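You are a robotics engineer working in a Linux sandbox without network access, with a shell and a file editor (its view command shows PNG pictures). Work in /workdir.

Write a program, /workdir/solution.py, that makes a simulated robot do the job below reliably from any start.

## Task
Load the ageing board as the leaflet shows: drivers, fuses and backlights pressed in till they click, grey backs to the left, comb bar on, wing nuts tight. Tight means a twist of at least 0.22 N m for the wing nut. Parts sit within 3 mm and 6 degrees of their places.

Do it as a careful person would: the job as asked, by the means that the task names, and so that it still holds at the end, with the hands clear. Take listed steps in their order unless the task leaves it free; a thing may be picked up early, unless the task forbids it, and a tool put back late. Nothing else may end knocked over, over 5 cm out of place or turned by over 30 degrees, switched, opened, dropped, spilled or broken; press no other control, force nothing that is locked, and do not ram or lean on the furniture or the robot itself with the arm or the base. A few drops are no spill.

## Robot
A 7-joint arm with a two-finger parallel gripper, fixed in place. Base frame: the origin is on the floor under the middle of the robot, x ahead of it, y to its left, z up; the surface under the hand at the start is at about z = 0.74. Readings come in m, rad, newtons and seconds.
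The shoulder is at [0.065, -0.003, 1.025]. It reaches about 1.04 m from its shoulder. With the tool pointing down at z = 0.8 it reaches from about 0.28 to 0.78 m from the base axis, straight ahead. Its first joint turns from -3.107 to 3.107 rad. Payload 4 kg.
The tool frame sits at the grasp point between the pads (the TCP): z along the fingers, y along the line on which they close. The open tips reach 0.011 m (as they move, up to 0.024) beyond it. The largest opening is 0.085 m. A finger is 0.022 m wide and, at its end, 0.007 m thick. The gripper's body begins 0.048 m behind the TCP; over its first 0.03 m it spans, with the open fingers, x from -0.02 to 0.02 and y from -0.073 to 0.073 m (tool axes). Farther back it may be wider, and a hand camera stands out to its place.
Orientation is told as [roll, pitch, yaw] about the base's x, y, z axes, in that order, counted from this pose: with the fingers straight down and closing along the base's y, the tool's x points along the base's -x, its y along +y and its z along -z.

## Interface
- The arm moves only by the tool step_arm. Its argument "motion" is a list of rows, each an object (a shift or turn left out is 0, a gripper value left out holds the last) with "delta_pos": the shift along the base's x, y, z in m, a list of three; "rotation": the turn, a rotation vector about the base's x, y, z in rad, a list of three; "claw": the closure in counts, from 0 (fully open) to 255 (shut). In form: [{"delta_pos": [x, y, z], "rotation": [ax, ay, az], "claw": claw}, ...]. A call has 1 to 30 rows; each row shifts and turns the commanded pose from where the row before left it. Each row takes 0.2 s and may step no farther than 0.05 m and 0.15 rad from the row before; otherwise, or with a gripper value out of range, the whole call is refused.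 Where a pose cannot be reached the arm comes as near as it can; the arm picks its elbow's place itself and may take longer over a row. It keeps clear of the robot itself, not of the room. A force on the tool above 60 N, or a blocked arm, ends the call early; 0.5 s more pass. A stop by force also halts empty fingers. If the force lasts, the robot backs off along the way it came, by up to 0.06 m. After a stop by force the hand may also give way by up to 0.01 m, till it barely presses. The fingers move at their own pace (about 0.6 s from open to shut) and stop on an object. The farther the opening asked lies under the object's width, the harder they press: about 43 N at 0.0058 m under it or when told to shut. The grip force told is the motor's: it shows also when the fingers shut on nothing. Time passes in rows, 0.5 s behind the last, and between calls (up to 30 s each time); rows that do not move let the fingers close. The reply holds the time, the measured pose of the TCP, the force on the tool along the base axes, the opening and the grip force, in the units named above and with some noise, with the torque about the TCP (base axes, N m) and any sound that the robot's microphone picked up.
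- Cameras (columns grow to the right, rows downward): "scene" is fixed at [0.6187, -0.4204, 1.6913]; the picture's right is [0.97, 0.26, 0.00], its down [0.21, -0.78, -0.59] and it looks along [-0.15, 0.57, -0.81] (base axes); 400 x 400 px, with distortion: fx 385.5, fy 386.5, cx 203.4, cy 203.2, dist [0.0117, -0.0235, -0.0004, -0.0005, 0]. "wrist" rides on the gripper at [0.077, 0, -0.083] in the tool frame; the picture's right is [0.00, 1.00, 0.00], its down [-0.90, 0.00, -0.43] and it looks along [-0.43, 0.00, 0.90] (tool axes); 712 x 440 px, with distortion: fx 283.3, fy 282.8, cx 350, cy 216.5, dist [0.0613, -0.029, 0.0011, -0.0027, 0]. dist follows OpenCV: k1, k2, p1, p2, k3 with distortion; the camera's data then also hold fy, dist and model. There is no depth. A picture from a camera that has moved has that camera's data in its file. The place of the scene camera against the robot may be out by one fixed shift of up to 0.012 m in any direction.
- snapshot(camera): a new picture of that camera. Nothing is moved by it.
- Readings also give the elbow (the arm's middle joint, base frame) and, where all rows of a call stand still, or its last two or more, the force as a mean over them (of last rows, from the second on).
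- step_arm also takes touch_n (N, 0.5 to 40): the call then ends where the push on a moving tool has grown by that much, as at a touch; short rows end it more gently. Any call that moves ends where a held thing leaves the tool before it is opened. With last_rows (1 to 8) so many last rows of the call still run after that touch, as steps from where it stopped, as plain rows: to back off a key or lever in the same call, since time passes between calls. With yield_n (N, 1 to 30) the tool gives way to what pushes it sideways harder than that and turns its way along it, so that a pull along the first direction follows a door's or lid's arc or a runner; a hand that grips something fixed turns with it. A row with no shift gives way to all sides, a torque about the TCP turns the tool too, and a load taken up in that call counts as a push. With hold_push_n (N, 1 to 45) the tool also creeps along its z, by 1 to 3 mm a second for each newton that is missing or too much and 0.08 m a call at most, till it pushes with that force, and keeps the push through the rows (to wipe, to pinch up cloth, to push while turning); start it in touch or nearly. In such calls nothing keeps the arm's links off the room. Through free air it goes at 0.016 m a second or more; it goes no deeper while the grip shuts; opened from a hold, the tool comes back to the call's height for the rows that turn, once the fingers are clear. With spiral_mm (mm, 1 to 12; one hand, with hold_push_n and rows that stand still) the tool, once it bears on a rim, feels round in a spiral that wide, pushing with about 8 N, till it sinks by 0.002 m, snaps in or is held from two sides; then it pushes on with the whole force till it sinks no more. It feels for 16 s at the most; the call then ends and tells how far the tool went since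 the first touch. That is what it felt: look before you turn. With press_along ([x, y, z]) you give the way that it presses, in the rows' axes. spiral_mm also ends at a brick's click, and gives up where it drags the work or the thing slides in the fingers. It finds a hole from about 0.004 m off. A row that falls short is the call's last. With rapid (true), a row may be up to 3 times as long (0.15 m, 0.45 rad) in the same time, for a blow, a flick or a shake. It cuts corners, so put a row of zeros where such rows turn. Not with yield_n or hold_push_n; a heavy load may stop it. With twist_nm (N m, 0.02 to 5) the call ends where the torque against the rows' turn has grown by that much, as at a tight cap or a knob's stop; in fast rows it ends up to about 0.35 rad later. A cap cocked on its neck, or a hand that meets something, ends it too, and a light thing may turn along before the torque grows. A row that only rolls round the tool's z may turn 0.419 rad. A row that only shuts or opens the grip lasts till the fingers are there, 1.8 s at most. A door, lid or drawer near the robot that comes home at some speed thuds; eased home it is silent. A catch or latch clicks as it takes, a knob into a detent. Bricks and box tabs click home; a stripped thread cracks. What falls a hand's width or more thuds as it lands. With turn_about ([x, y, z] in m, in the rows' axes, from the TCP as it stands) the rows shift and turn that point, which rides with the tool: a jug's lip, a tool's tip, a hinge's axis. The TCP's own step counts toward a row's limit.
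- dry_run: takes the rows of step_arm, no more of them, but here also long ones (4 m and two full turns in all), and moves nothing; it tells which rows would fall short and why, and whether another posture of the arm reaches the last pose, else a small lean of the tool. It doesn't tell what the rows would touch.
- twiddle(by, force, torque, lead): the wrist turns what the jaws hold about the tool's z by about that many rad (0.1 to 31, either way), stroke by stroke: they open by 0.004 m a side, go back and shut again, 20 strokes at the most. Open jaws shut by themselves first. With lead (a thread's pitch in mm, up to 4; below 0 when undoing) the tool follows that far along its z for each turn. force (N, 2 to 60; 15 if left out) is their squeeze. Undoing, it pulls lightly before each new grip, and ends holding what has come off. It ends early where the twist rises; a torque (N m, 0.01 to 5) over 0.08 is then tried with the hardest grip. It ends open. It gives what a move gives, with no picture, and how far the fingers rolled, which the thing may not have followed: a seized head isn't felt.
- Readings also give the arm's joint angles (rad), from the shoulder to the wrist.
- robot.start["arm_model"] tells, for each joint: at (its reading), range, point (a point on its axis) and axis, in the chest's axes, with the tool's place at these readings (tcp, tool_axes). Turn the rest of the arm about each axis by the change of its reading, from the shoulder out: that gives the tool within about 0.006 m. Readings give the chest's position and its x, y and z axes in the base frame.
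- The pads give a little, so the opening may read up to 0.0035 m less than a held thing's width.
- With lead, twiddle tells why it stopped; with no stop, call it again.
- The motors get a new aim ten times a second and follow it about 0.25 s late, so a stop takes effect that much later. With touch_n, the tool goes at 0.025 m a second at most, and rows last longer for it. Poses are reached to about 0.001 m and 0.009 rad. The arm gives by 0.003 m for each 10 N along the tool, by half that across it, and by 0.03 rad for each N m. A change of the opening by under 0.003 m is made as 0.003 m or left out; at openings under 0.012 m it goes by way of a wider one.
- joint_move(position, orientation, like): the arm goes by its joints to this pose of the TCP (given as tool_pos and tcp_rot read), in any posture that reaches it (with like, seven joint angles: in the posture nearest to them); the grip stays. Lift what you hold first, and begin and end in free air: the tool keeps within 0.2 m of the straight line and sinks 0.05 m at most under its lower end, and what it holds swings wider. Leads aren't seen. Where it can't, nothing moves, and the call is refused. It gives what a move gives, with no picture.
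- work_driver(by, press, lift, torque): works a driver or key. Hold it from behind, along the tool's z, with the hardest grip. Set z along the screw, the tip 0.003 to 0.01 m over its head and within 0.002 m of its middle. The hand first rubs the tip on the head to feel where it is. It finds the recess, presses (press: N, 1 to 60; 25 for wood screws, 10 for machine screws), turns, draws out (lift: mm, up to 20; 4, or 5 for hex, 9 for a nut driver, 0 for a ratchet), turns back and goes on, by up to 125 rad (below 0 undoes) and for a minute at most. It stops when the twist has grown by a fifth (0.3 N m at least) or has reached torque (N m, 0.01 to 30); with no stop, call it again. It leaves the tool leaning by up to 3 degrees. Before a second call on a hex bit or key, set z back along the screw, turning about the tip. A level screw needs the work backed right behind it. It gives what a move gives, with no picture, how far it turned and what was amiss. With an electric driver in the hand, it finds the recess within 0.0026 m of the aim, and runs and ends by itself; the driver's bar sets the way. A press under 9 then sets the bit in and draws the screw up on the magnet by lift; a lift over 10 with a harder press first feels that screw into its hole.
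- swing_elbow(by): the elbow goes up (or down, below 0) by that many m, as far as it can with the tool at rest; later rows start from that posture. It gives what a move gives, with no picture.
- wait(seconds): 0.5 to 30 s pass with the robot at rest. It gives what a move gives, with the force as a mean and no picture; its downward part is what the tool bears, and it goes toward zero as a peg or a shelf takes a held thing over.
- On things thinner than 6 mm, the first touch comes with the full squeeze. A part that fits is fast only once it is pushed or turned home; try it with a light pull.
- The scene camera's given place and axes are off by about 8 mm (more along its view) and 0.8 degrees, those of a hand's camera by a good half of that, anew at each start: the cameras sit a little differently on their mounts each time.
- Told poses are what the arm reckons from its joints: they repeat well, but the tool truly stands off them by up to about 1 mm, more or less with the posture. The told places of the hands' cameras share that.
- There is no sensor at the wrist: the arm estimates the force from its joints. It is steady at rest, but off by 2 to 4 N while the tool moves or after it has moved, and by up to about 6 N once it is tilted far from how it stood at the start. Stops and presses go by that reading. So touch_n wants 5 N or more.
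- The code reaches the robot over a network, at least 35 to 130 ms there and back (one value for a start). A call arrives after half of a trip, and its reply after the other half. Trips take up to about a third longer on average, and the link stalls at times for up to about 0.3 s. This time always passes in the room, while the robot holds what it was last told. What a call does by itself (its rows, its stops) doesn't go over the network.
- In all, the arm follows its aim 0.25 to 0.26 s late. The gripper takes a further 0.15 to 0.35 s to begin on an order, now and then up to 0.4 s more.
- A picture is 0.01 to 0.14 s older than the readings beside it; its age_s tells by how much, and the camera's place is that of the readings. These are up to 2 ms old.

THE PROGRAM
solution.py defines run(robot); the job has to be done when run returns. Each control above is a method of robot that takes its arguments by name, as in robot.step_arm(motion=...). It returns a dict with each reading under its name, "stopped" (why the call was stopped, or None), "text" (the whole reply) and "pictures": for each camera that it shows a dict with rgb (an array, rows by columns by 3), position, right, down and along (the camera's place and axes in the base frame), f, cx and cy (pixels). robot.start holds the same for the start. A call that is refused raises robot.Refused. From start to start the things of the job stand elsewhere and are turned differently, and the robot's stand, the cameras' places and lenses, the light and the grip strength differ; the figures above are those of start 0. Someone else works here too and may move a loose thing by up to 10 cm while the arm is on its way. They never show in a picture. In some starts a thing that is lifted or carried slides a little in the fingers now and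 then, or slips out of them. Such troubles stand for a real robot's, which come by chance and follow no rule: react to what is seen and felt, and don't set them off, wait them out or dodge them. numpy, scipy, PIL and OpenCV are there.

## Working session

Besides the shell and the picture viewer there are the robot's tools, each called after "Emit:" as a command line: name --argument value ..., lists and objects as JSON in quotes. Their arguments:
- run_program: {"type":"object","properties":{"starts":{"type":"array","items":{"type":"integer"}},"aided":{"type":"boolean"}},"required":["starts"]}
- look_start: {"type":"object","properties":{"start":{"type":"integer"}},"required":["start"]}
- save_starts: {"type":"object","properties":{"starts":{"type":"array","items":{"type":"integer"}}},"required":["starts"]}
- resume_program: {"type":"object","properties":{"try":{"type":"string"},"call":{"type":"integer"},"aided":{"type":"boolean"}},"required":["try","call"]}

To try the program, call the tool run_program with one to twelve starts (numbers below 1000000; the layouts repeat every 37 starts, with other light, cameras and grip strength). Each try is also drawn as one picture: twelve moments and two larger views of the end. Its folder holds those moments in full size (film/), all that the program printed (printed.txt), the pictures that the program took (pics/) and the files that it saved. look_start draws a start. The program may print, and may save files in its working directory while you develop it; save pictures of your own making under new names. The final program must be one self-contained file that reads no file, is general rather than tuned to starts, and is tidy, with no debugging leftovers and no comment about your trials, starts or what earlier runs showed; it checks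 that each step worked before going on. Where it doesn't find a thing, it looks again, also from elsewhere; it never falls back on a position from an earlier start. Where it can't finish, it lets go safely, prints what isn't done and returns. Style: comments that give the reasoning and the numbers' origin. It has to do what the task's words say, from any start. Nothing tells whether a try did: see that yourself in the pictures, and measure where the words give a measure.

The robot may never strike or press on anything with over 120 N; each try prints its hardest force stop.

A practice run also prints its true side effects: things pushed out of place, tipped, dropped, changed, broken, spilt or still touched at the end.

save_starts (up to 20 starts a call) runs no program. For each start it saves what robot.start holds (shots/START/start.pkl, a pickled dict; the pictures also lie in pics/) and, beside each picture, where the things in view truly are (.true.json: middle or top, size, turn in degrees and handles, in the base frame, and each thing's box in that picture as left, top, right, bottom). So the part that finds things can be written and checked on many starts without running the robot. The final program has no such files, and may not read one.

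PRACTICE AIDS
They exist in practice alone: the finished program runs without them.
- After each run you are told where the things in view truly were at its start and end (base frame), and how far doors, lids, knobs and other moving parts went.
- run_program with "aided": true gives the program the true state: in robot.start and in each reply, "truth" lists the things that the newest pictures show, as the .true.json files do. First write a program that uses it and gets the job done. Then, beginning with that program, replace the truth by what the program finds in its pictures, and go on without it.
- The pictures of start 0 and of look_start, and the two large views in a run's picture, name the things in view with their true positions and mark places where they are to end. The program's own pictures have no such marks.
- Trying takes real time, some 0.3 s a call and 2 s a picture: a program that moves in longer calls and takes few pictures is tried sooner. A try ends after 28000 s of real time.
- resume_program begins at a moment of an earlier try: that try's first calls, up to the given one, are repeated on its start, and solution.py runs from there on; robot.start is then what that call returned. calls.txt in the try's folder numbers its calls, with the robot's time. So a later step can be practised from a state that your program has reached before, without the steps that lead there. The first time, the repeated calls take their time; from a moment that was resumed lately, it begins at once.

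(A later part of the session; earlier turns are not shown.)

```bash
cd /workdir && cat src/10_geom.py src/20_fit.py
```

```text
import bisect
import contextlib
import functools
import itertools
from collections import namedtuple

import cv2
import numpy as np
from scipy.ndimage import maximum_filter1d
from scipy.spatial import ConvexHull
from scipy.spatial.transform import Rotation

MM = 1e-3
DEG = np.pi / 180
EX, EY, UP = np.eye(3)


class Trouble(Exception):
    """A step did not come out as it should."""


# ---------------------------------------------------------------- geometry

def turn(vector):
    """The rotation matrix of a rotation vector."""
    return cv2.Rodrigues(np.asarray(vector, float))[0]


def turn_between(a, b):
    """The rotation vector (base axes) that takes orientation a to orientation b."""
    return Rotation.from_matrix(b @ a.T).as_rotvec()


def turn_onto(a, b):
    """The smallest rotation vector that takes direction a to direction b."""
    across = np.cross(a, b)
    return unit(across) * np.arctan2(np.linalg.norm(across), a @ b)


def unit(v):
    return np.asarray(v, float) / (np.linalg.norm(v) + 1e-12)


def level(v):
    """The horizontal unit vector under v."""
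    return unit([v[0], v[1], 0.0])


def heading(angle):
    return np.array([np.cos(angle), np.sin(angle), 0.0])


def bearing(v):
    return float(np.arctan2(v[1], v[0]))


def span(v):
    """The horizontal length of v, or of each row of v."""
    return np.linalg.norm(np.asarray(v)[..., :2], axis=-1)


def wrap(angle):
    return (angle + np.pi) % (2 * np.pi) - np.pi


def mm(*lengths):
    return np.array(lengths, float) * MM


class Pose:
    """A rigid frame: origin p and axes R (columns). pose(x) maps points out of the frame."""

    def __init__(self, p=(0, 0, 0), R=np.eye(3)):
        self.p, self.R = np.array(p, float), np.array(R, float)
        self.x, self.y, self.z = self.R.T

    def __call__(self, points):
        return np.asarray(points, float) @ self.R.T + self.p

    def __matmul__(self, other):
        return Pose(self(other.p), self.R @ other.R)

    def inv(self):
        return Pose(-self.R.T @ self.p, self.R.T)

    def shifted(self, d):
        return Pose(self.p + d, self.R)

    def raised(self, height):
        return self.shifted(UP * height)

    def nudged(self, x):
        """Shifted by x[:3] and turned by x[3:6] about its origin, both in the outer axes."""
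        return Pose(self.p + x[:3], turn(x[3:6]) @ self.R)

    def turned(self, vector, about):
        R = turn(vector)
        return Pose(about + R @ (self.p - about), R @ self.R)

    @property
    def tilt(self):
        return np.arccos(np.clip(self.z[2], -1, 1))


def flat_pose(p, yaw=0.0):
    return Pose(p, turn(UP * yaw))


def pose_with(R, local, point):
    """The pose with axes R whose own point `local` lies at `point`."""
    return Pose(point - R @ local, R)


def box(xs, ys, zs):
    """The corners of a box whose limits are given in mm."""
    return mm(*itertools.product(xs, ys, zs))


def rod(x, y, zs, radius):
    """The corners of an upright 24-sided prism that stands for a cylinder (mm)."""
    return mm(*[(x + radius * np.cos(a), y + radius * np.sin(a), z) for z in zs for a in np.arange(24) * np.pi / 12])


class Boxes:
    """Oriented boxes, as arrays of their middles, axes and half sizes."""

    def __init__(self, p, R, half):
        self.p, self.R, self.half = p, R, half

    @staticmethod
    def around(*solids):
        """One box along the frame's axes round each list of corners."""
        low, high = (np.array([f(s, axis=0) for s in solids]).reshape(-1, 3) for f in (np.min, np.max))
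        return Boxes((low + high) / 2, np.tile(np.eye(3), (len(solids), 1, 1)), (high - low) / 2)

    @staticmethod
    def join(sets):
        sets = [Boxes.around(), *sets]
        return Boxes(*(np.concatenate([getattr(s, name) for s in sets]) for name in ("p", "R", "half")))

    def __add__(self, other):
        return Boxes.join([self, other])

    def __getitem__(self, index):
        return Boxes(self.p[index], self.R[index], self.half[index])

    def at(self, pose):
        return Boxes(pose(self.p), pose.R @ self.R, self.half)

    def grown(self, margin):
        return Boxes(self.p, self.R, np.maximum(self.half + margin, 0))

    def extent(self):
        """Half sizes along the outer axes."""
        return np.einsum("nij,nj->ni", np.abs(self.R), self.half)

    def corners(self):
        signs = np.array(list(itertools.product((-1, 1), repeat=3)))
        return self.p[:, None] + np.einsum("nij,nkj->nki", self.R, signs * self.half[:, None])

    def planes(self):
        """For each box six rows (normal, offset); inside, normal . point + offset < 0 for all."""
        normals = np.concatenate([self.R, -self.R], axis=2).transpose(0, 2, 1)
        offsets = -np.einsum("nki,ni->nk", normals, self.p) - np.tile(self.half, 2)
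        return list(np.concatenate([normals, offsets[..., None]], axis=2))

    def distance(self, points):
        """From each point to the nearest box; 0 inside one."""
        local = np.einsum("nij,mni->mnj", self.R, points[:, None] - self.p)
        return np.linalg.norm(np.maximum(np.abs(local) - self.half, 0), axis=2).min(1, initial=np.inf)

    def holds(self, points):
        return self.distance(points) == 0

    def near(self, point, radius):
        return self[(np.abs(self.p - point) < self.extent() + radius).all(1)]

    def meets(self, other):
        """Whether any two boxes of the two sets overlap (separating axis test)."""
        i, j = np.nonzero((np.abs(self.p[:, None] - other.p) < self.extent()[:, None] + other.extent()).all(2))
        A, B = self.R[i].transpose(0, 2, 1), other.R[j].transpose(0, 2, 1)
        axes = np.concatenate([A, B, np.cross(A[:, :, None], B[:, None]).reshape(-1, 9, 3)], axis=1)
        apart = np.abs(axes @ (self.p[i] - other.p[j])[..., None])
        room = np.abs(axes @ self.R[i]) @ self.half[i, :, None] + np.abs(axes @ other.R[j]) @ other.half[j, :, None]
        return bool((apart <= room + 1e-9).all(1).any())


# ---------------------------------------------------------------- pictures and model fitting

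class View:
    """One picture, freed of lens distortion, with its camera and the hand's boxes at that time."""

    def __init__(self, picture, hand, gain, mount):
        self.f = np.array([picture["f"], picture.get("fy", picture["f"])], float)
        self.c = np.array([picture["cx"], picture["cy"]], float)
        rgb = np.asarray(picture["rgb"], np.float32)[:, :, :3] * np.float32(gain)
        self.shape = rgb.shape[:2]
        K = np.array([[self.f[0], 0, self.c[0]], [0, self.f[1], self.c[1]], [0, 0, 1]])
        maps = cv2.initUndistortRectifyMap(K, np.array(picture.get("dist", np.zeros(5)), float), None, K,
                                           self.shape[::-1], cv2.CV_32FC1)
        self.rgb = cv2.GaussianBlur(cv2.remap(rgb, *maps, cv2.INTER_CUBIC, borderMode=cv2.BORDER_REPLICATE),
                                    (0, 0), 0.6)
        self.filled = cv2.remap(np.ones(self.shape, np.uint8), *maps, cv2.INTER_NEAREST)
        axes = np.column_stack([picture["right"], picture["down"], picture["along"]])
        self.told = Pose(picture["position"], Rotation.from_matrix(axes).as_matrix())
        self.pose, self.hand = self.told @ mount, hand

    def lens(self, points):
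        """Pixels of points in the camera's frame."""
        return points[..., :2] / np.maximum(points[..., 2:], 1e-3) * self.f + self.c

    def pixels(self, points):
        return self.lens(self.pose.inv()(points))

    def sample(self, px, image, how=cv2.INTER_LINEAR):
        """The image's values at a table of pixels; 0 outside the picture."""
        px = np.clip(px, -9, 9999).astype(np.float32)
        return cv2.remap(image, px[..., 0], px[..., 1], how)

    def sees(self, px):
        return self.sample(px[None], self.filled, cv2.INTER_NEAREST)[0] > 0

    def paint(self, image, solids, value, rim=0):
        """Fills the outline of each convex solid with `value`, and 2 px either side of it with `rim`."""
        for corners in solids:
            seen = self.pose.inv()(corners)
            front, back = seen[seen[:, 2] > 0.01], seen[seen[:, 2] <= 0.01]
            if len(front):
                cuts = [a + (b - a) * (a[2] - 0.01) / (a[2] - b[2]) for a in front for b in back]
                hull = cv2.convexHull(np.rint(self.lens(np.vstack([front, *cuts]))).astype(np.int32))
                cv2.fillConvexPoly(image, hull, value)
                cv2.polylines(image, [hull], True, rim, 4)


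# What tells a solid from its surroundings: weights on red, green and blue whose sum is higher
# inside. ANY takes whatever change of colour is the strongest, LINE a thin bright line.
DARK, GREENER, REDDER = np.array([[-0.25, -0.5, -0.25], [-0.5, 1, -0.5], [1, -1, 0]])
PALER, LINE, ANY = np.array([[0.6, 0.2, 0.2], [0.4, 0.3, 0.3], [0, 0, 0]])


class Model:
    """The edges of a thing, made from convex solids given as (corners, contrast)."""

    def __init__(self, solids):
        edges, self.planes = [], []
        for corners, contrast in solids:
            hull = ConvexHull(corners)
            normals = hull.equations[:, :3]
            # Shrunk a little, so that a solid does not hide its own edges.
            self.planes.append(np.unique(hull.equations.round(6), axis=0) + [0, 0, 0, 0.15 * MM])
            for face, k in np.ndindex(*hull.neighbors.shape):
                other = hull.neighbors[face, k]
                if face < other and normals[face] @ normals[other] < 0.999:
                    a, b = corners[np.delete(hull.simplices[face], k)]
                    if (b - a) @ np.cross(normals[face], normals[other]) < 0:
                        a, b = b, a         # anticlockwise round the first face
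                    edges.append((a, b - a, normals[face], normals[other], contrast))
        self.start, self.run, self.first, self.second, self.contrast = map(np.array, zip(*edges))
        # Sharp edges between two faces in view show too, but with no known sign.
        self.crease = ((self.first * self.second).sum(1) < 0.3) & ~self.contrast.any(1)

    def outline(self, view, pose, screens, spacing):
        """Points on the edges that the view shows, with their directions and contrasts."""
        eye = pose.inv()(view.pose.p)
        first, second = (((eye - self.start) * normals).sum(1) > 0 for normals in (self.first, self.second))
        shown = np.nonzero((first != second) | (first & self.crease))[0]
        sight = self.start[shown] + self.run[shown] / 2 - eye
        lengths = np.linalg.norm(np.cross(self.run[shown], sight), axis=1) / (sight ** 2).sum(1) * view.f[0]
        ends = np.cumsum(lengths)
        at = np.arange(spacing / 2, ends[-1], spacing)
        k = np.searchsorted(ends, at)
        share, edge = 1 - (ends[k] - at) / lengths[k], shown[k]
        points = self.start[edge] + share[:, None] * self.run[edge]
        # Blur rounds a corner, so the last 1.5 px of a long edge are left out.
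        keep = (np.minimum(share, 1 - share) * lengths[k] > 1.5) | (lengths[k] < 8)
        keep &= ~blocked(eye, points, self.planes)
        keep &= ~blocked(view.pose.p, pose(points), (view.hand + screens).planes())
        run = self.run[edge] * np.where(first[edge], 1, -1)[:, None]
        return points[keep], run[keep], self.contrast[edge[keep]]


def blocked(eye, points, solids):
    """Which points are hidden from the eye by convex solids, each given by its planes."""
    if not solids:
        return np.zeros(len(points), bool)
    planes, starts = np.vstack(solids), np.cumsum([0] + [len(s) for s in solids[:-1]])
    rate = (points - eye) @ planes[:, :3].T + 1e-12
    cut = -(planes[:, :3] @ eye + planes[:, 3]) / rate
    enters = np.maximum.reduceat(np.where(rate < 0, cut, -np.inf), starts, axis=1)
    leaves = np.minimum.reduceat(np.where(rate > 0, cut, np.inf), starts, axis=1)
    return ((enters < leaves) & (enters > 0) & (enters < 1)).any(1)


def find_edges(view, model, pose, screens, reach, spacing):
    """Looks up to `reach` px across the model's outline for the edge that belongs there.

    Returns the outline points where one was found, with their normals and the edges' pixels,
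    and the number of outline points in view.
    """
    points, run, weights = model.outline(view, pose, screens, spacing)
    px = view.pixels(pose(points))
    along = view.pixels(pose(points + 1e-3 * run)) - px
    along /= np.linalg.norm(along, axis=1, keepdims=True) + 1e-12
    normal = np.column_stack([-along[:, 1], along[:, 0]])
    ok = view.sees(px + (reach + 2) * normal) & view.sees(px - (reach + 2) * normal) if len(px) else []
    points, weights, px, along, normal = (a[ok] for a in (points, weights, px, along, normal))
    if not len(px):
        return (points, normal, px), 0
    steps = np.arange(-reach - 2, reach + 2.01, 0.5)
    across = px[:, None] + steps[None, :, None] * normal[:, None]
    colour = np.mean([view.sample(across + s * along[:, None], view.rgb) for s in (-1, 0, 1)], axis=0)
    drop = (colour[:, 2:-6] + colour[:, 3:-5] - colour[:, 5:-3] - colour[:, 6:-2]) / 3
    ridge = colour[:, 4:-4] - (colour[:, 1:-7] + colour[:, 7:-1]) / 2
    score = np.einsum("nsc,nc->ns", np.where((weights == LINE).all(1)[:, None, None], ridge, drop), weights)
    score = np.where(weights.any(1)[:, None], score, np.linalg.norm(drop, axis=2) / np.sqrt(2))
    steps = steps[4:-4]
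    peak = np.zeros_like(score)
    peak[:, 1:-1] = score[:, 1:-1] * ((score[:, 1:-1] >= score[:, :-2]) & (score[:, 1:-1] > score[:, 2:]))
    # Of several edges the nearer one wins, unless the other is much the stronger.
    best = np.clip(np.argmax(np.sqrt(np.maximum(peak, 0)) * (1 - 0.5 * (steps / reach) ** 2), axis=1),
                   1, len(steps) - 2)
    n = np.arange(len(px))
    before, top, after = score[n, best - 1], score[n, best], score[n, best + 1]
    offset = steps[best] + 0.25 * np.clip((before - after) / np.minimum(before - 2 * top + after, -1e-6), -1, 1)
    ok = peak[n, best] > 4      # grey levels per px; the grain stays under 3
    return (points[ok], normal[ok], (px + offset[:, None] * normal)[ok]), len(px)


def fit(views, model, place, sigma, reaches, screens=Boxes.around(), spacing=3.0):
    """Fits the numbers x of place(x, k), the model's pose for view k, to the pictures' edges.

    sigma is how far each number is expected to lie from 0; `screens` may hide the model.
    Returns x and the share of the visible outline that ends within 1 px of an edge.
    """
    sigma = np.asarray(sigma, float)
    x, share = np.zeros(len(sigma)), 0.0
    for reach in reaches:
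        found = [find_edges(v, model, place(x, k), screens, reach, spacing) for k, v in enumerate(views)]

        def misses(x):
            return np.concatenate([((views[k].pixels(place(x, k)(points)) - edge) * normal).sum(1)
                                   for k, ((points, normal, edge), _) in enumerate(found)])

        miss = misses(x)
        if len(miss) < 8:
            return x, 0.0
        slope = np.column_stack([(misses(x + d) - miss) / 0.01 for d in np.diag(sigma * 0.01)])
        step = np.zeros(len(x))
        for scale in np.geomspace(reach / 2, max(reach / 8, 0.4), 6):
            # Cauchy weights drop edges that belong to something else. Neighbouring points
            # share their errors, so each counts as if good to 1 px only.
            weight = 1 / (1 + ((miss + slope @ step) / scale) ** 2)
            step = -np.linalg.solve(slope.T @ (slope * weight[:, None]) + np.eye(len(x)),
                                    slope.T @ (miss * weight) + x / sigma)
        x = x + step * sigma
        share = (np.abs(miss + slope @ step) < 1).sum() / sum(n for _, n in found)
    return x, share


def fit_pose(views, model, guess, shift, swing, reaches, pivot=np.zeros(3), axes=np.eye(3), **options):
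    """Fits a model's pose. It is expected within `shift` (mm) of the guess along the given axes,
    and within `swing` (degrees) about them, turning on the model's point `pivot`."""
    about = guess(pivot)

    def place(x, _=None):
        return guess.turned(axes @ x[3:], about).shifted(axes @ x[:3])

    x, share = fit(views, model, place, np.concatenate([mm(*shift), np.multiply(swing, DEG)]), reaches, **options)
    return place(x), share
```

```bash
cd /workdir && cat src/30_arm.py src/40_things.py
```

```text
# ---------------------------------------------------------------- the arm

TOOL_DOWN = np.diag([-1.0, 1.0, -1.0])      # the tool's axes at roll = pitch = yaw = 0
DOWN = [0.0, 0.0, -1.0]
FULL_OPEN = 0.0853
WRIST = 0.31                                # from the TCP back to where the wrist bends (arm_model)
CAMERA = np.array([0.077, 0.0, -0.083])     # the hand camera's place in the tool frame


def tip_reach(width):
    """How far the finger tips stand beyond the TCP. The fingers swing on 57.5 mm links, which
    gives the stated 11 mm when open and 24 mm when shut."""
    return np.sqrt(0.0575 ** 2 - (width / 2 - 0.0056) ** 2) - 0.033


@functools.lru_cache(maxsize=256)
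def hand_boxes(width):
    """The hand in the tool frame: pads, two steps for the slanting links behind each, the upper
    links; then the gripper's body, the wrist, the camera, and the arm's own camera housing."""
    y, tip = width / 2 / MM, tip_reach(width) / MM
    fingers = [box((-x, x), (s * (y + inner), s * (y + outer)), (back, front)) for s in (-1, 1)
               for x, inner, outer, back, front in ((11, 0, 7.5, tip - 38, tip), (13.5, 3, 16, tip - 26, tip - 16),
                                                    (13.5, 3, 25, tip - 38, tip - 26), (20, 1, 34, -48, tip - 38))]
    return Boxes.around(*fingers, box((-20, 20), (-73, 73), (-78, -48)), box((-50, 50), (-50, 50), (-360, -76)),
                        box((40, 105), (-28, 28), (-112, -57)), box((40, 86), (-45, 45), (-190, -135)))


def hand_axes(side, lean=0.0):
    """Tool axes with the camera on the level side `side`; lean > 0 swings the fingers that way."""
    x = level(side)
    y = np.cross(-UP, x)
    return turn(y * lean) @ np.column_stack([x, y, -UP])


def rising(tool):
    """The steepest way up that slides along the pads' faces."""
    return unit(UP - tool.y[2] * tool.y)


def backed(tool, distance):
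    return tool.shifted(distance * rising(tool))


def stance(pose):
    """The yaw and lean of hand_axes that come nearest to the pose, and the turn left over."""
    side = level(np.cross(pose.y, -UP))
    lean = np.arctan2(pose.z @ side, -pose.z[2])
    return bearing(side), lean, hand_axes(side, lean).T @ pose.R


def sweep(a, b, bulge, step=0.03, swing=0.12):
    """Poses on the way from a to b. The wrist goes round the base on an arc, which bulges outwards by
    so much. The hand yaws the way round that keeps its camera from passing the robot's side, where
    the last joint ends."""
    ends = []
    for pose in (a, b):
        yaw, lean, rest = stance(pose)
        wrist = pose.p - WRIST * pose.z
        ends.append([span(wrist), bearing(wrist), pose.p[2], wrap(yaw - bearing(wrist)), lean,
                     *Rotation.from_matrix(rest).as_rotvec()])

    def poses(count):
        for k, (radius, out, z, yaw, lean, *rest) in enumerate(np.linspace(*ends, count + 1)):
            R, radius = hand_axes(heading(out + yaw), lean) @ turn(rest), radius + bulge * np.sin(np.pi * k / count)
            yield Pose([*(radius * heading(out) + WRIST * R[:, 2])[:2], z], R)

    trial = list(poses(10))
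    pace = max(max(np.linalg.norm(q.p - p.p) / step, np.linalg.norm(turn_between(p.R, q.R)) / swing)
               for p, q in zip(trial, trial[1:]))
    return list(poses(int(10 * pace) + 1))


class Kinematics:
    """The arm's joint angles with the elbow at its highest, where the third joint is at 0."""

    def __init__(self, start):
        chest = Pose(start["chest position"], np.array(start["chest axes"]).T)
        first, shoulder, _, elbow, _, wrist, _ = chest(start["arm_model"]["point"])
        self.shoulder = np.append(first[:2], shoulder[2])
        self.upper, self.lower = np.linalg.norm(elbow - shoulder), np.linalg.norm(wrist - elbow)

    def angles(self, p, R):
        """The seven angles for a tool pose, or for arrays of poses; NaN where the arm is too short."""
        x, y, z = np.moveaxis(p - WRIST * R[..., 2] - self.shoulder, -1, 0)
        bend = (x * x + y * y + z * z - self.upper ** 2 - self.lower ** 2) / (2 * self.upper * self.lower)
        q1, q4 = np.arctan2(y, x), np.arccos(np.where(np.abs(bend) < 1, bend, np.nan))
        q2 = np.arctan2(np.hypot(x, y), z) - np.arctan2(self.lower * np.sin(q4), self.upper + self.lower * np.cos(q4))
        # The last three joints are the Euler angles of the tool in a frame whose z is the forearm.
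        forearm = Rotation.from_euler("ZY", np.nan_to_num(np.stack([q1, q2 + q4], -1))).as_matrix()
        M = forearm.swapaxes(-1, -2) @ R
        return np.stack([q1, q2, 0 * q1, q4, -np.arctan2(M[..., 1, 2], M[..., 0, 2]),
                         np.arccos(np.clip(M[..., 2, 2], -1, 1)), np.arctan2(M[..., 2, 1], M[..., 2, 0])], -1)

    def strain(self, p, R):
        """Grows as the joints near their ends, and is infinite at them. A nearly straight elbow cannot
        follow small corrections, and a nearly straight wrist may flip over."""
        q = self.angles(p, R)[..., 3:]
        outside = np.abs(q - [1.475, 0, 1.1, 0]) - [0.775, 1.6, 0.6, 2.4]       # of the ranges that are easy
        strain = 0.05 * (q[..., 1] ** 2 + q[..., 3] ** 2) + np.maximum(outside, 0) @ [2, 2, 3, 2]
        return np.where((outside < [0.2, 0.5, 0.25, 0.5]).all(-1), strain, np.inf)

    def forearm(self, tool):
        """A box round the arm from the elbow to the wrist."""
        q = self.angles(tool.p, tool.R)
        frame = Pose(tool.p - WRIST * tool.z, turn(UP * q[0]) @ turn(EY * (q[1] + q[3])))
        return Boxes.around(box((-50, 50), (-50, 50), (-self.lower / MM, 0))).at(frame)


class Arm:
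    """Moves by poses instead of rows, and keeps the last readings and the sounds heard.

    The arm follows its commanded pose with a dead band of 1 mm and 0.009 rad. Rows are counted
    from that commanded pose, so it is tracked here as `aim`; counting from the measured pose
    would add the dead band twice.
    """

    STILL = {"delta_pos": [0.0, 0.0, 0.0]}
    GIVE, SWAY = 0.46 * MM, 0.15 * MM       # the arm yields upwards and outwards by this for each newton of a push

    def __init__(self, robot):
        self.robot, self.reply = robot, robot.start
        self.kinematics = Kinematics(robot.start)
        self.aim, self.sounds = self.pose, ""

    @property
    def pose(self):
        return Pose(self.reply["tool_pos"],
                    Rotation.from_euler("xyz", self.reply["tcp_rot"]).as_matrix() @ TOOL_DOWN)

    @property
    def width(self):
        return self.reply["width"]

    @property
    def force(self):
        return np.array(self.reply.get("mean force", self.reply["contact_force"]))

    @property
    def joints(self):
        return np.array(self.reply["joint angles"])

    def call(self, name, **arguments):
        try:
            self.reply = getattr(self.robot, name)(**arguments)
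        except self.robot.Refused as refusal:
            raise Trouble(f"{name} was refused: {refusal}") from None
        self.sounds += str(self.reply.get("heard", ""))
        return self.reply["stopped"]

    def rows(self, rows, **options):
        """Runs rows in as many calls as they need. Returns why it stopped early, or None."""
        for k in range(0, len(rows), 30):
            for row in rows[k:k + 30]:
                self.aim = self.aim.nudged(row.get("delta_pos", [0.0] * 3) + row.get("rotation", [0.0] * 3))
            stopped = self.call("step_arm", motion=rows[k:k + 30], **options)
            if "out of reach" in self.reply["text"]:
                self.aim = self.pose
                raise Trouble("the arm does not reach")
            if stopped:
                return stopped
        return None

    def path(self, poses, step=0.048, swing=0.148):
        """Rows from the commanded pose through the given poses in straight lines."""
        rows, last = [], self.aim
        for pose in poses:
            shift, rotation = pose.p - last.p, turn_between(last.R, pose.R)
            n = int(max(np.linalg.norm(shift) / step, np.linalg.norm(rotation) / swing)) + 1
            rows += [{"delta_pos": (shift / n).tolist(), "rotation": (rotation / n).tolist()}] * n
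            last = pose
        return rows

    def move(self, *poses, step=0.048, opening=None):
        """A move through free air."""
        rows = self.path(poses, step) + [self.STILL] * 3       # the arm takes a second to settle
        if opening is not None:
            rows[0] = dict(rows[0], claw=self.claw(opening))
        stopped = self.rows(rows)
        off = np.concatenate([self.pose.p - self.aim.p, turn_between(self.aim.R, self.pose.R)])
        if stopped:
            self.aim = self.pose
            raise Trouble(f"a move was stopped: {stopped}")
        # Beyond the dead band the commanded pose is not where it was thought to be.
        if np.linalg.norm(off[:3]) > 2.5 * MM or np.linalg.norm(off[3:]) > 0.025:
            self.aim = self.pose
        else:
            self.aim = self.aim.nudged(0.2 * off)

    def lower(self, z, touch, way=UP):
        """Goes down along the line `way` to the height z, or till it meets `touch` newtons. Returns by
        how much it stayed above z."""
        def level_with(height):
            return self.aim.shifted(way * (height - self.aim.p[2]) / way[2])

        if self.rows(self.path([level_with(z)], 4 * MM), touch_n=touch):
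            self.aim = level_with(self.pose.p[2])
        return self.pose.p[2] - z

    def press(self, force, rows=(STILL,) * 5, **options):
        """Pushes straight down through the rows. Returns why it stopped early, or None.
        A spiral leaves the aim where the tool is."""
        stopped = self.rows(list(rows), hold_push_n=force, press_along=DOWN, **options)
        base = self.pose if options else self.aim
        self.aim = base.raised(self.pose.p[2] - self.GIVE * self.force[2] - base.p[2])
        return stopped

    @staticmethod
    def roll_rows(angle, pace):
        n = int(abs(angle) / pace) + 1
        return [{"rotation": [0.0, 0.0, angle / n]}] * n

    def roll(self, angle, pace=0.14, **options):
        """Turns about the upright by `pace` rad a row. Returns why it stopped early, or None."""
        stopped = self.rows(self.roll_rows(angle, pace), **options)
        if stopped:
            self.aim = self.pose
        return stopped

    def push(self, force):
        """Brings the downward push to `force`. Unlike a press it does not follow a thing that gives way,
        and it makes up for the sway, which would jam a part in its socket."""
        shift = (self.force[2] - force) * (self.GIVE * UP + self.SWAY * level(self.aim.p))
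        self.rows(self.path([self.aim.shifted(shift)], 4 * MM) + [self.STILL] * 3)

    def ease_off(self):
        """Takes the push away without pulling. Up to 4 N may be the reading's own error."""
        for _ in range(3):
            if self.force[2] > 4:
                self.push(2)

    def raise_elbow(self):
        """Rows let the elbow drift sideways, and in the end the wrist's joints run out of travel."""
        if abs(self.joints[2]) > 0.45 and self.joints[1] > 0.2:
            self.call("swing_elbow", by=0.3)

    @property
    def twisted(self):
        """Whether the wrist has flipped over, which turns its first and last joints by half a turn."""
        return np.abs(self.joints - self.kinematics.angles(self.aim.p, self.aim.R))[4:].max() > 2

    def joint_move(self, pose, like):
        angles = Rotation.from_matrix(pose.R @ TOOL_DOWN).as_euler("xyz")
        self.call("joint_move", position=pose.p.tolist(), orientation=angles.tolist(), like=list(map(float, like)))
        self.aim = self.pose

    @staticmethod
    def claw(opening):
        return int(np.clip(round((FULL_OPEN - opening) * 3000), 0, 255))    # 3 counts to the mm

    def grip(self, opening):
        self.rows([{"claw": self.claw(opening)}, self.STILL])


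# ---------------------------------------------------------------- the things of the job
# All sizes are in mm, measured in the hand camera's pictures by fitting these same models.
# A fixture's frame lies in the middle of its top, with x to the right and y away from the robot.

COLOURS = ("white", "green", "orange")      # the leaflet's order
ZONES = (-78, 0, 78)
CARD_SOCKETS = [x + dx for x in ZONES for dx in (-26, 0, 26)]
STUDS = (-140, 140)
BOARD_HEIGHT, PLATE_HEIGHT = 21.5, 4        # of the tops over the table
SOCKET_HEIGHT, STUD_HEIGHT = 10, 106
PITCH = 1.25 * MM                           # of the studs' M8 thread


def centred(x, y, half_x, half_y, zs):
    return box((x - half_x, x + half_x), (y - half_y, y + half_y), zs)


class Fixture:
    """A thing that stays put: its model, the box it stands on, and the boxes of what stands on that."""

    def __init__(self, marks, base, fittings):
        self.model, self.base, self.fittings = Model(marks), Boxes.around(base), Boxes.around(*fittings)


SOCKETS = ([centred(x - 17, -37, 11.3, 3.15, (0, SOCKET_HEIGHT)) for x in ZONES]
           + [centred(x + 19, -37, 10.5, 2.85, (0, SOCKET_HEIGHT)) for x in ZONES]
           + [centred(x, 23, 4.1, 13.3, (0, SOCKET_HEIGHT)) for x in CARD_SOCKETS])
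STRIPES = [centred(x, -9.1, 37, 3.1, (-0.02, 0)) for x in ZONES]
PRINT = centred(0, 0, 150, 60, (-0.02, 0))
BOARD = Fixture([(s, DARK) for s in SOCKETS] + [(PRINT, GREENER)]
                + [(centred(x, -5, 37.25, 50.9, (-0.02, 0)), LINE) for x in ZONES],
                centred(0, 0, 159, 65, (-BOARD_HEIGHT, 0)),
                SOCKETS + [rod(x, 18, (0, STUD_HEIGHT), 4) for x in STUDS]
                + [centred(x, 0, 10, 40, (-BOARD_HEIGHT, -15)) for x in (-166, 166)])      # its feet

PLATE_TOP, RACK_TOP = centred(0, 0, 87.85, 107.3, (-PLATE_HEIGHT, 0)), centred(0, 0, 97.8, 111.8, (-PLATE_HEIGHT, 0))
FUSE_SEATS = [flat_pose(mm(x, -31.6, 3)) for x in (-55, 0, 55)]
TUBE_SEATS = [flat_pose(mm(x, 74.4, 0)) for x in (-40, 40)]
CARD_SEATS = [flat_pose(mm(x, y, 0), 90 * DEG) for x in (65, 0, -65) for y in (-75, 0, 75)]
PLATE = Fixture([(PLATE_TOP, REDDER)], PLATE_TOP,
                [centred(x, y, 11.8, 3.7, (0, 10)) for x in (-55, 0, 55) for y in (18, -30.6)]
                + [rod(x, -77.5, (0, 5), 3.5) for x in (-40, 40)]                           # pegs
                + [rod(x, y, (0, 2), 4) for x in (-80, 80) for y in (-99, 99)])             # screws
RACK = Fixture([(RACK_TOP, REDDER)], RACK_TOP,
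               [seat(centred(0, 0, 22.7, 5.2, (0, 24.5))) for seat in CARD_SEATS]
               + [rod(x, y, (0, 2), 4) for x in (-90, 90) for y in (-104, 104)])

# The leaflet is an A3 panel that leans back by 30 degrees on a flat foot. Its frame lies on the
# table under the middle of its lower edge.
PANEL = Boxes.around(box((-211, 211), (0, 300), (-6, 0))).at(Pose(mm(0, 0, 5), turn(EX * 60 * DEG)))
LEAFLET = Model([(PANEL.corners()[0], PALER)])
LEAFLET_BOXES = PANEL + Boxes.around(box((-211, 211), (0, 200), (0, 6)))


def skin(solids, count):
    """Points spread evenly over the surfaces of convex solids, and the normals there."""
    hulls = [ConvexHull(solid) for solid in solids]
    faces = np.vstack([hull.points[hull.simplices] for hull in hulls])
    areas = np.cumsum(np.linalg.norm(np.cross(faces[:, 1] - faces[:, 0], faces[:, 2] - faces[:, 0]), axis=1))
    k = np.searchsorted(areas, (np.arange(count) + 0.5) / count * areas[-1])
    shares = np.random.default_rng(0).dirichlet((1, 1, 1), count)
    return np.einsum("nk,nki->ni", shares, faces[k]), np.vstack([hull.equations[:, :3] for hull in hulls])[k]


class Kind:
    """A kind of part. Its frame has the origin under its foot, z up as it is fitted, x its long way.

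    body, blade: convex solids. The body has the part's colour; the blade, if any, goes into a socket.
    grips: (axis to close along, width, point to hold, how far the pads may reach past that point).
    spare_grips: more of them, good only for moving the part about.
    rests: the turns from upright (rotation vectors in degrees) in which it can lie on a flat top.
    twins: the number of turns about z that leave it the same.
    slant: how far from its z the hand may point when it is fitted, in degrees.
    play: how far it can lean in its holder, in degrees.
    """

    def __init__(self, name, body, blade, grips, rests, twins, slant, play=0, spare_grips=()):
        self.name, self.slant, self.play, solids = name, slant * DEG, play, body + blade
        self.clicks, (self.skin, self.normals), self.shell = bool(blade), skin(body, 240), skin(body, 6000)[0]
        self.model, self.boxes = Model([(s, ANY) for s in solids]), Boxes.around(*solids)
        self.corners = np.vstack(solids)
        self.middle = (self.corners.min(0) + self.corners.max(0)) / 2
        self.radius = np.linalg.norm(self.corners - self.middle, axis=1).max()
        self.grips, self.spare_grips = ([(axis, width * MM, mm(*point), bite * MM) for axis, width, point, bite in some]
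                                        for some in (grips, spare_grips))
        self.rests = [turn(np.multiply(r, DEG)) for r in rests]
        self.lies = self.rests + [np.eye(3)] * ((0, 0, 0) not in rests)       # a holder keeps it upright
        self.twins = [flat_pose((0, 0, 0), a) for a in np.arange(twins) * 2 * np.pi / twins]

    def resting(self, R, point):
        """The pose with axes R that has its middle over `point` and its lowest corner level with it."""
        return pose_with(R, self.middle, point - UP * ((self.corners - self.middle) @ R[2]).min())

    def lying(self, point, yaw):
        """The part at rest over the point, in each way that it can lie and at each turn from `yaw` on."""
        step = 90 if self.radius > 0.03 else 20       # a long part's direction is plain to see
        return [self.resting(turn(UP * (yaw + more * DEG)) @ R, point) for R in self.lies
                for more in range(0, 360 // len(self.twins) if abs(R[2, 2]) > 0.99 else 360, step)]


WING = [(8.1, 2.4), (12.15, 3.3), (18.8, 13.1), (17.6, 20.2), (12.3, 20.2), (6.9, 11.65)]
DRIVER = Kind("driver", [centred(0, 0, 11.8, 6.75, (8.1, 29.8))], [centred(0, 0, 8, 0.6, (0, 8.1))],
              [(EX, 24, (0, 0, 20), 9), (EY, 14, (0, 0, 20), 9), (UP, 30, (0, 0, 15), 6)],
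              [(90, 0, 0), (0, 90, 0), (180, 0, 0)], twins=2, slant=60, spare_grips=[(UP, 21.7, (0, 0, 19), 3)])
FUSE = Kind("fuse", [centred(0, 0, 9.5, 2.5, (7, 20))], [centred(0, 0, 7.3, 0.4, (0, 7))],
            [(EY, 5, (0, 0, 15.5), 5.5), (EX, 19, (0, 0, 14.5), 4)],
            [(90, 0, 0), (0, 90, 0), (180, 0, 0)], twins=2, slant=60, play=8, spare_grips=[(UP, 20, (0, 0, 10), 3)])
# A backlight's grey back is on its +y side; its tab is 5 mm off the middle, so it has no twin.
CARD = Kind("backlight", [centred(0, 0, 19, 1.5, (8, 85))], [centred(5, 0, 10, 0.6, (0, 8))],
            [(EY, 3, (5, 0, 76), 7), (EX, 38, (0, 0, 76), 8)],
            [(90, 0, 0), (-90, 0, 0), (0, 90, 0), (0, -90, 0)], twins=1, slant=75, play=2,
            spare_grips=[(EX, 38, (0, 0, z), 7) for z in (46, 17)]
            + [(EY, 3, (x, 0, z), 5) for x in (-13, 13) for z in (76, 46, 17)])
EITHER_WAY = [Pose(), flat_pose((0, 0, 0), np.pi)]
TUBE = Kind("spacer tube", [rod(0, 0, (0, 82), 9)], [], [(EX, 18, (0, 0, 72), 8)],
            [(0, 0, 0), (90, 0, 0)], twins=12, slant=75, spare_grips=[(EX, 18, (0, 0, z), 7) for z in (41, 10)])
BAR = Kind("comb bar", [centred(0, 0, 153, 12, (0, 14))], [], [(EY, 24, (0, 0, 10.5), 3.5)],
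           [(0, 0, 0)], twins=2, slant=25)
NUT = Kind("wing nut", [rod(0, 0, (0, 10.4), 8)] + [mm(*[(s * x, y, z) for x, z in WING for y in (-2, 2)])
                                                     for s in (-1, 1)], [],
           [(EX, 37.6, (0, 0, 13.5), 8)],
           [(0, 0, 0), (90, 0, 0), (121.4, 0, 0), (180, 0, 0)], twins=2, slant=3, spare_grips=[(EY, 16, (0, 0, 5), 4)])


class Part:
    """One part. Its pose is None while its place is not known, and while it is in the hand."""

    def __init__(self, kind, colour, pose=None):
        self.kind, self.colour, self.pose = kind, colour, pose
        self.likely = None          # the pose to look for it in first
        self.fitted = False
        self.given_up = 0           # how often
        self.measured = False       # in depth, by several pictures; else its holder gave the pose

    def doubt(self, likely):
        """The part has to be looked for before it is handled again."""
        self.pose, self.likely = None, likely

    @property
    def colours(self):
        return {self.colour, "white"} if self.kind is CARD else {self.colour}      # grey counts as white

    @property
    def seated(self):
        """Whether it stands in a holder or a socket; nothing else keeps a part upright on its blade."""
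        return self.kind.clicks and self.pose.tilt < 15 * DEG

    @property
    def middle(self):
        return self.pose(self.kind.middle)


class Slot:
    """A place on the board: the pose of the part that is home there, and the height (mm) of the
    socket or stud at which the part's foot first meets it."""

    def __init__(self, name, kind, colour, place, mouth, yaw=0.0):
        self.name, self.kind, self.colour = name, kind, colour
        self.pose, self.depth = flat_pose(mm(*place), yaw), (mouth - place[2]) * MM


def leaflet_steps(zone_colours):
    """The slots in the leaflet's order. In each zone the driver is on the left and the fuse on the
    right; a backlight turned by 90 degrees has its grey back to the left."""
    zones = [(colour, ZONES[zone_colours.index(colour)]) for colour in COLOURS]
    ends = list(zip(("left", "right"), STUDS))
    return ([Slot(f"{c} driver", DRIVER, c, (x - 17, -38, 2), SOCKET_HEIGHT) for c, x in zones]
            + [Slot(f"fuse of the {c} zone", FUSE, "purple", (x + 19, -38, 3), SOCKET_HEIGHT) for c, x in zones]
            + [Slot(f"{c} backlight {k + 1}", CARD, c, (x + 26 * (k - 1), 18, 2), SOCKET_HEIGHT, 90 * DEG)
               for c, x in zones for k in range(3)]
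            + [Slot(f"{end} spacer tube", TUBE, "white", (x, 18, 0), STUD_HEIGHT) for end, x in ends]
            + [Slot("comb bar", BAR, "blue", (0, 18, 82), STUD_HEIGHT)]
            + [Slot(f"{end} wing nut", NUT, "white", (x, 18, 96), STUD_HEIGHT) for end, x in ends])
```

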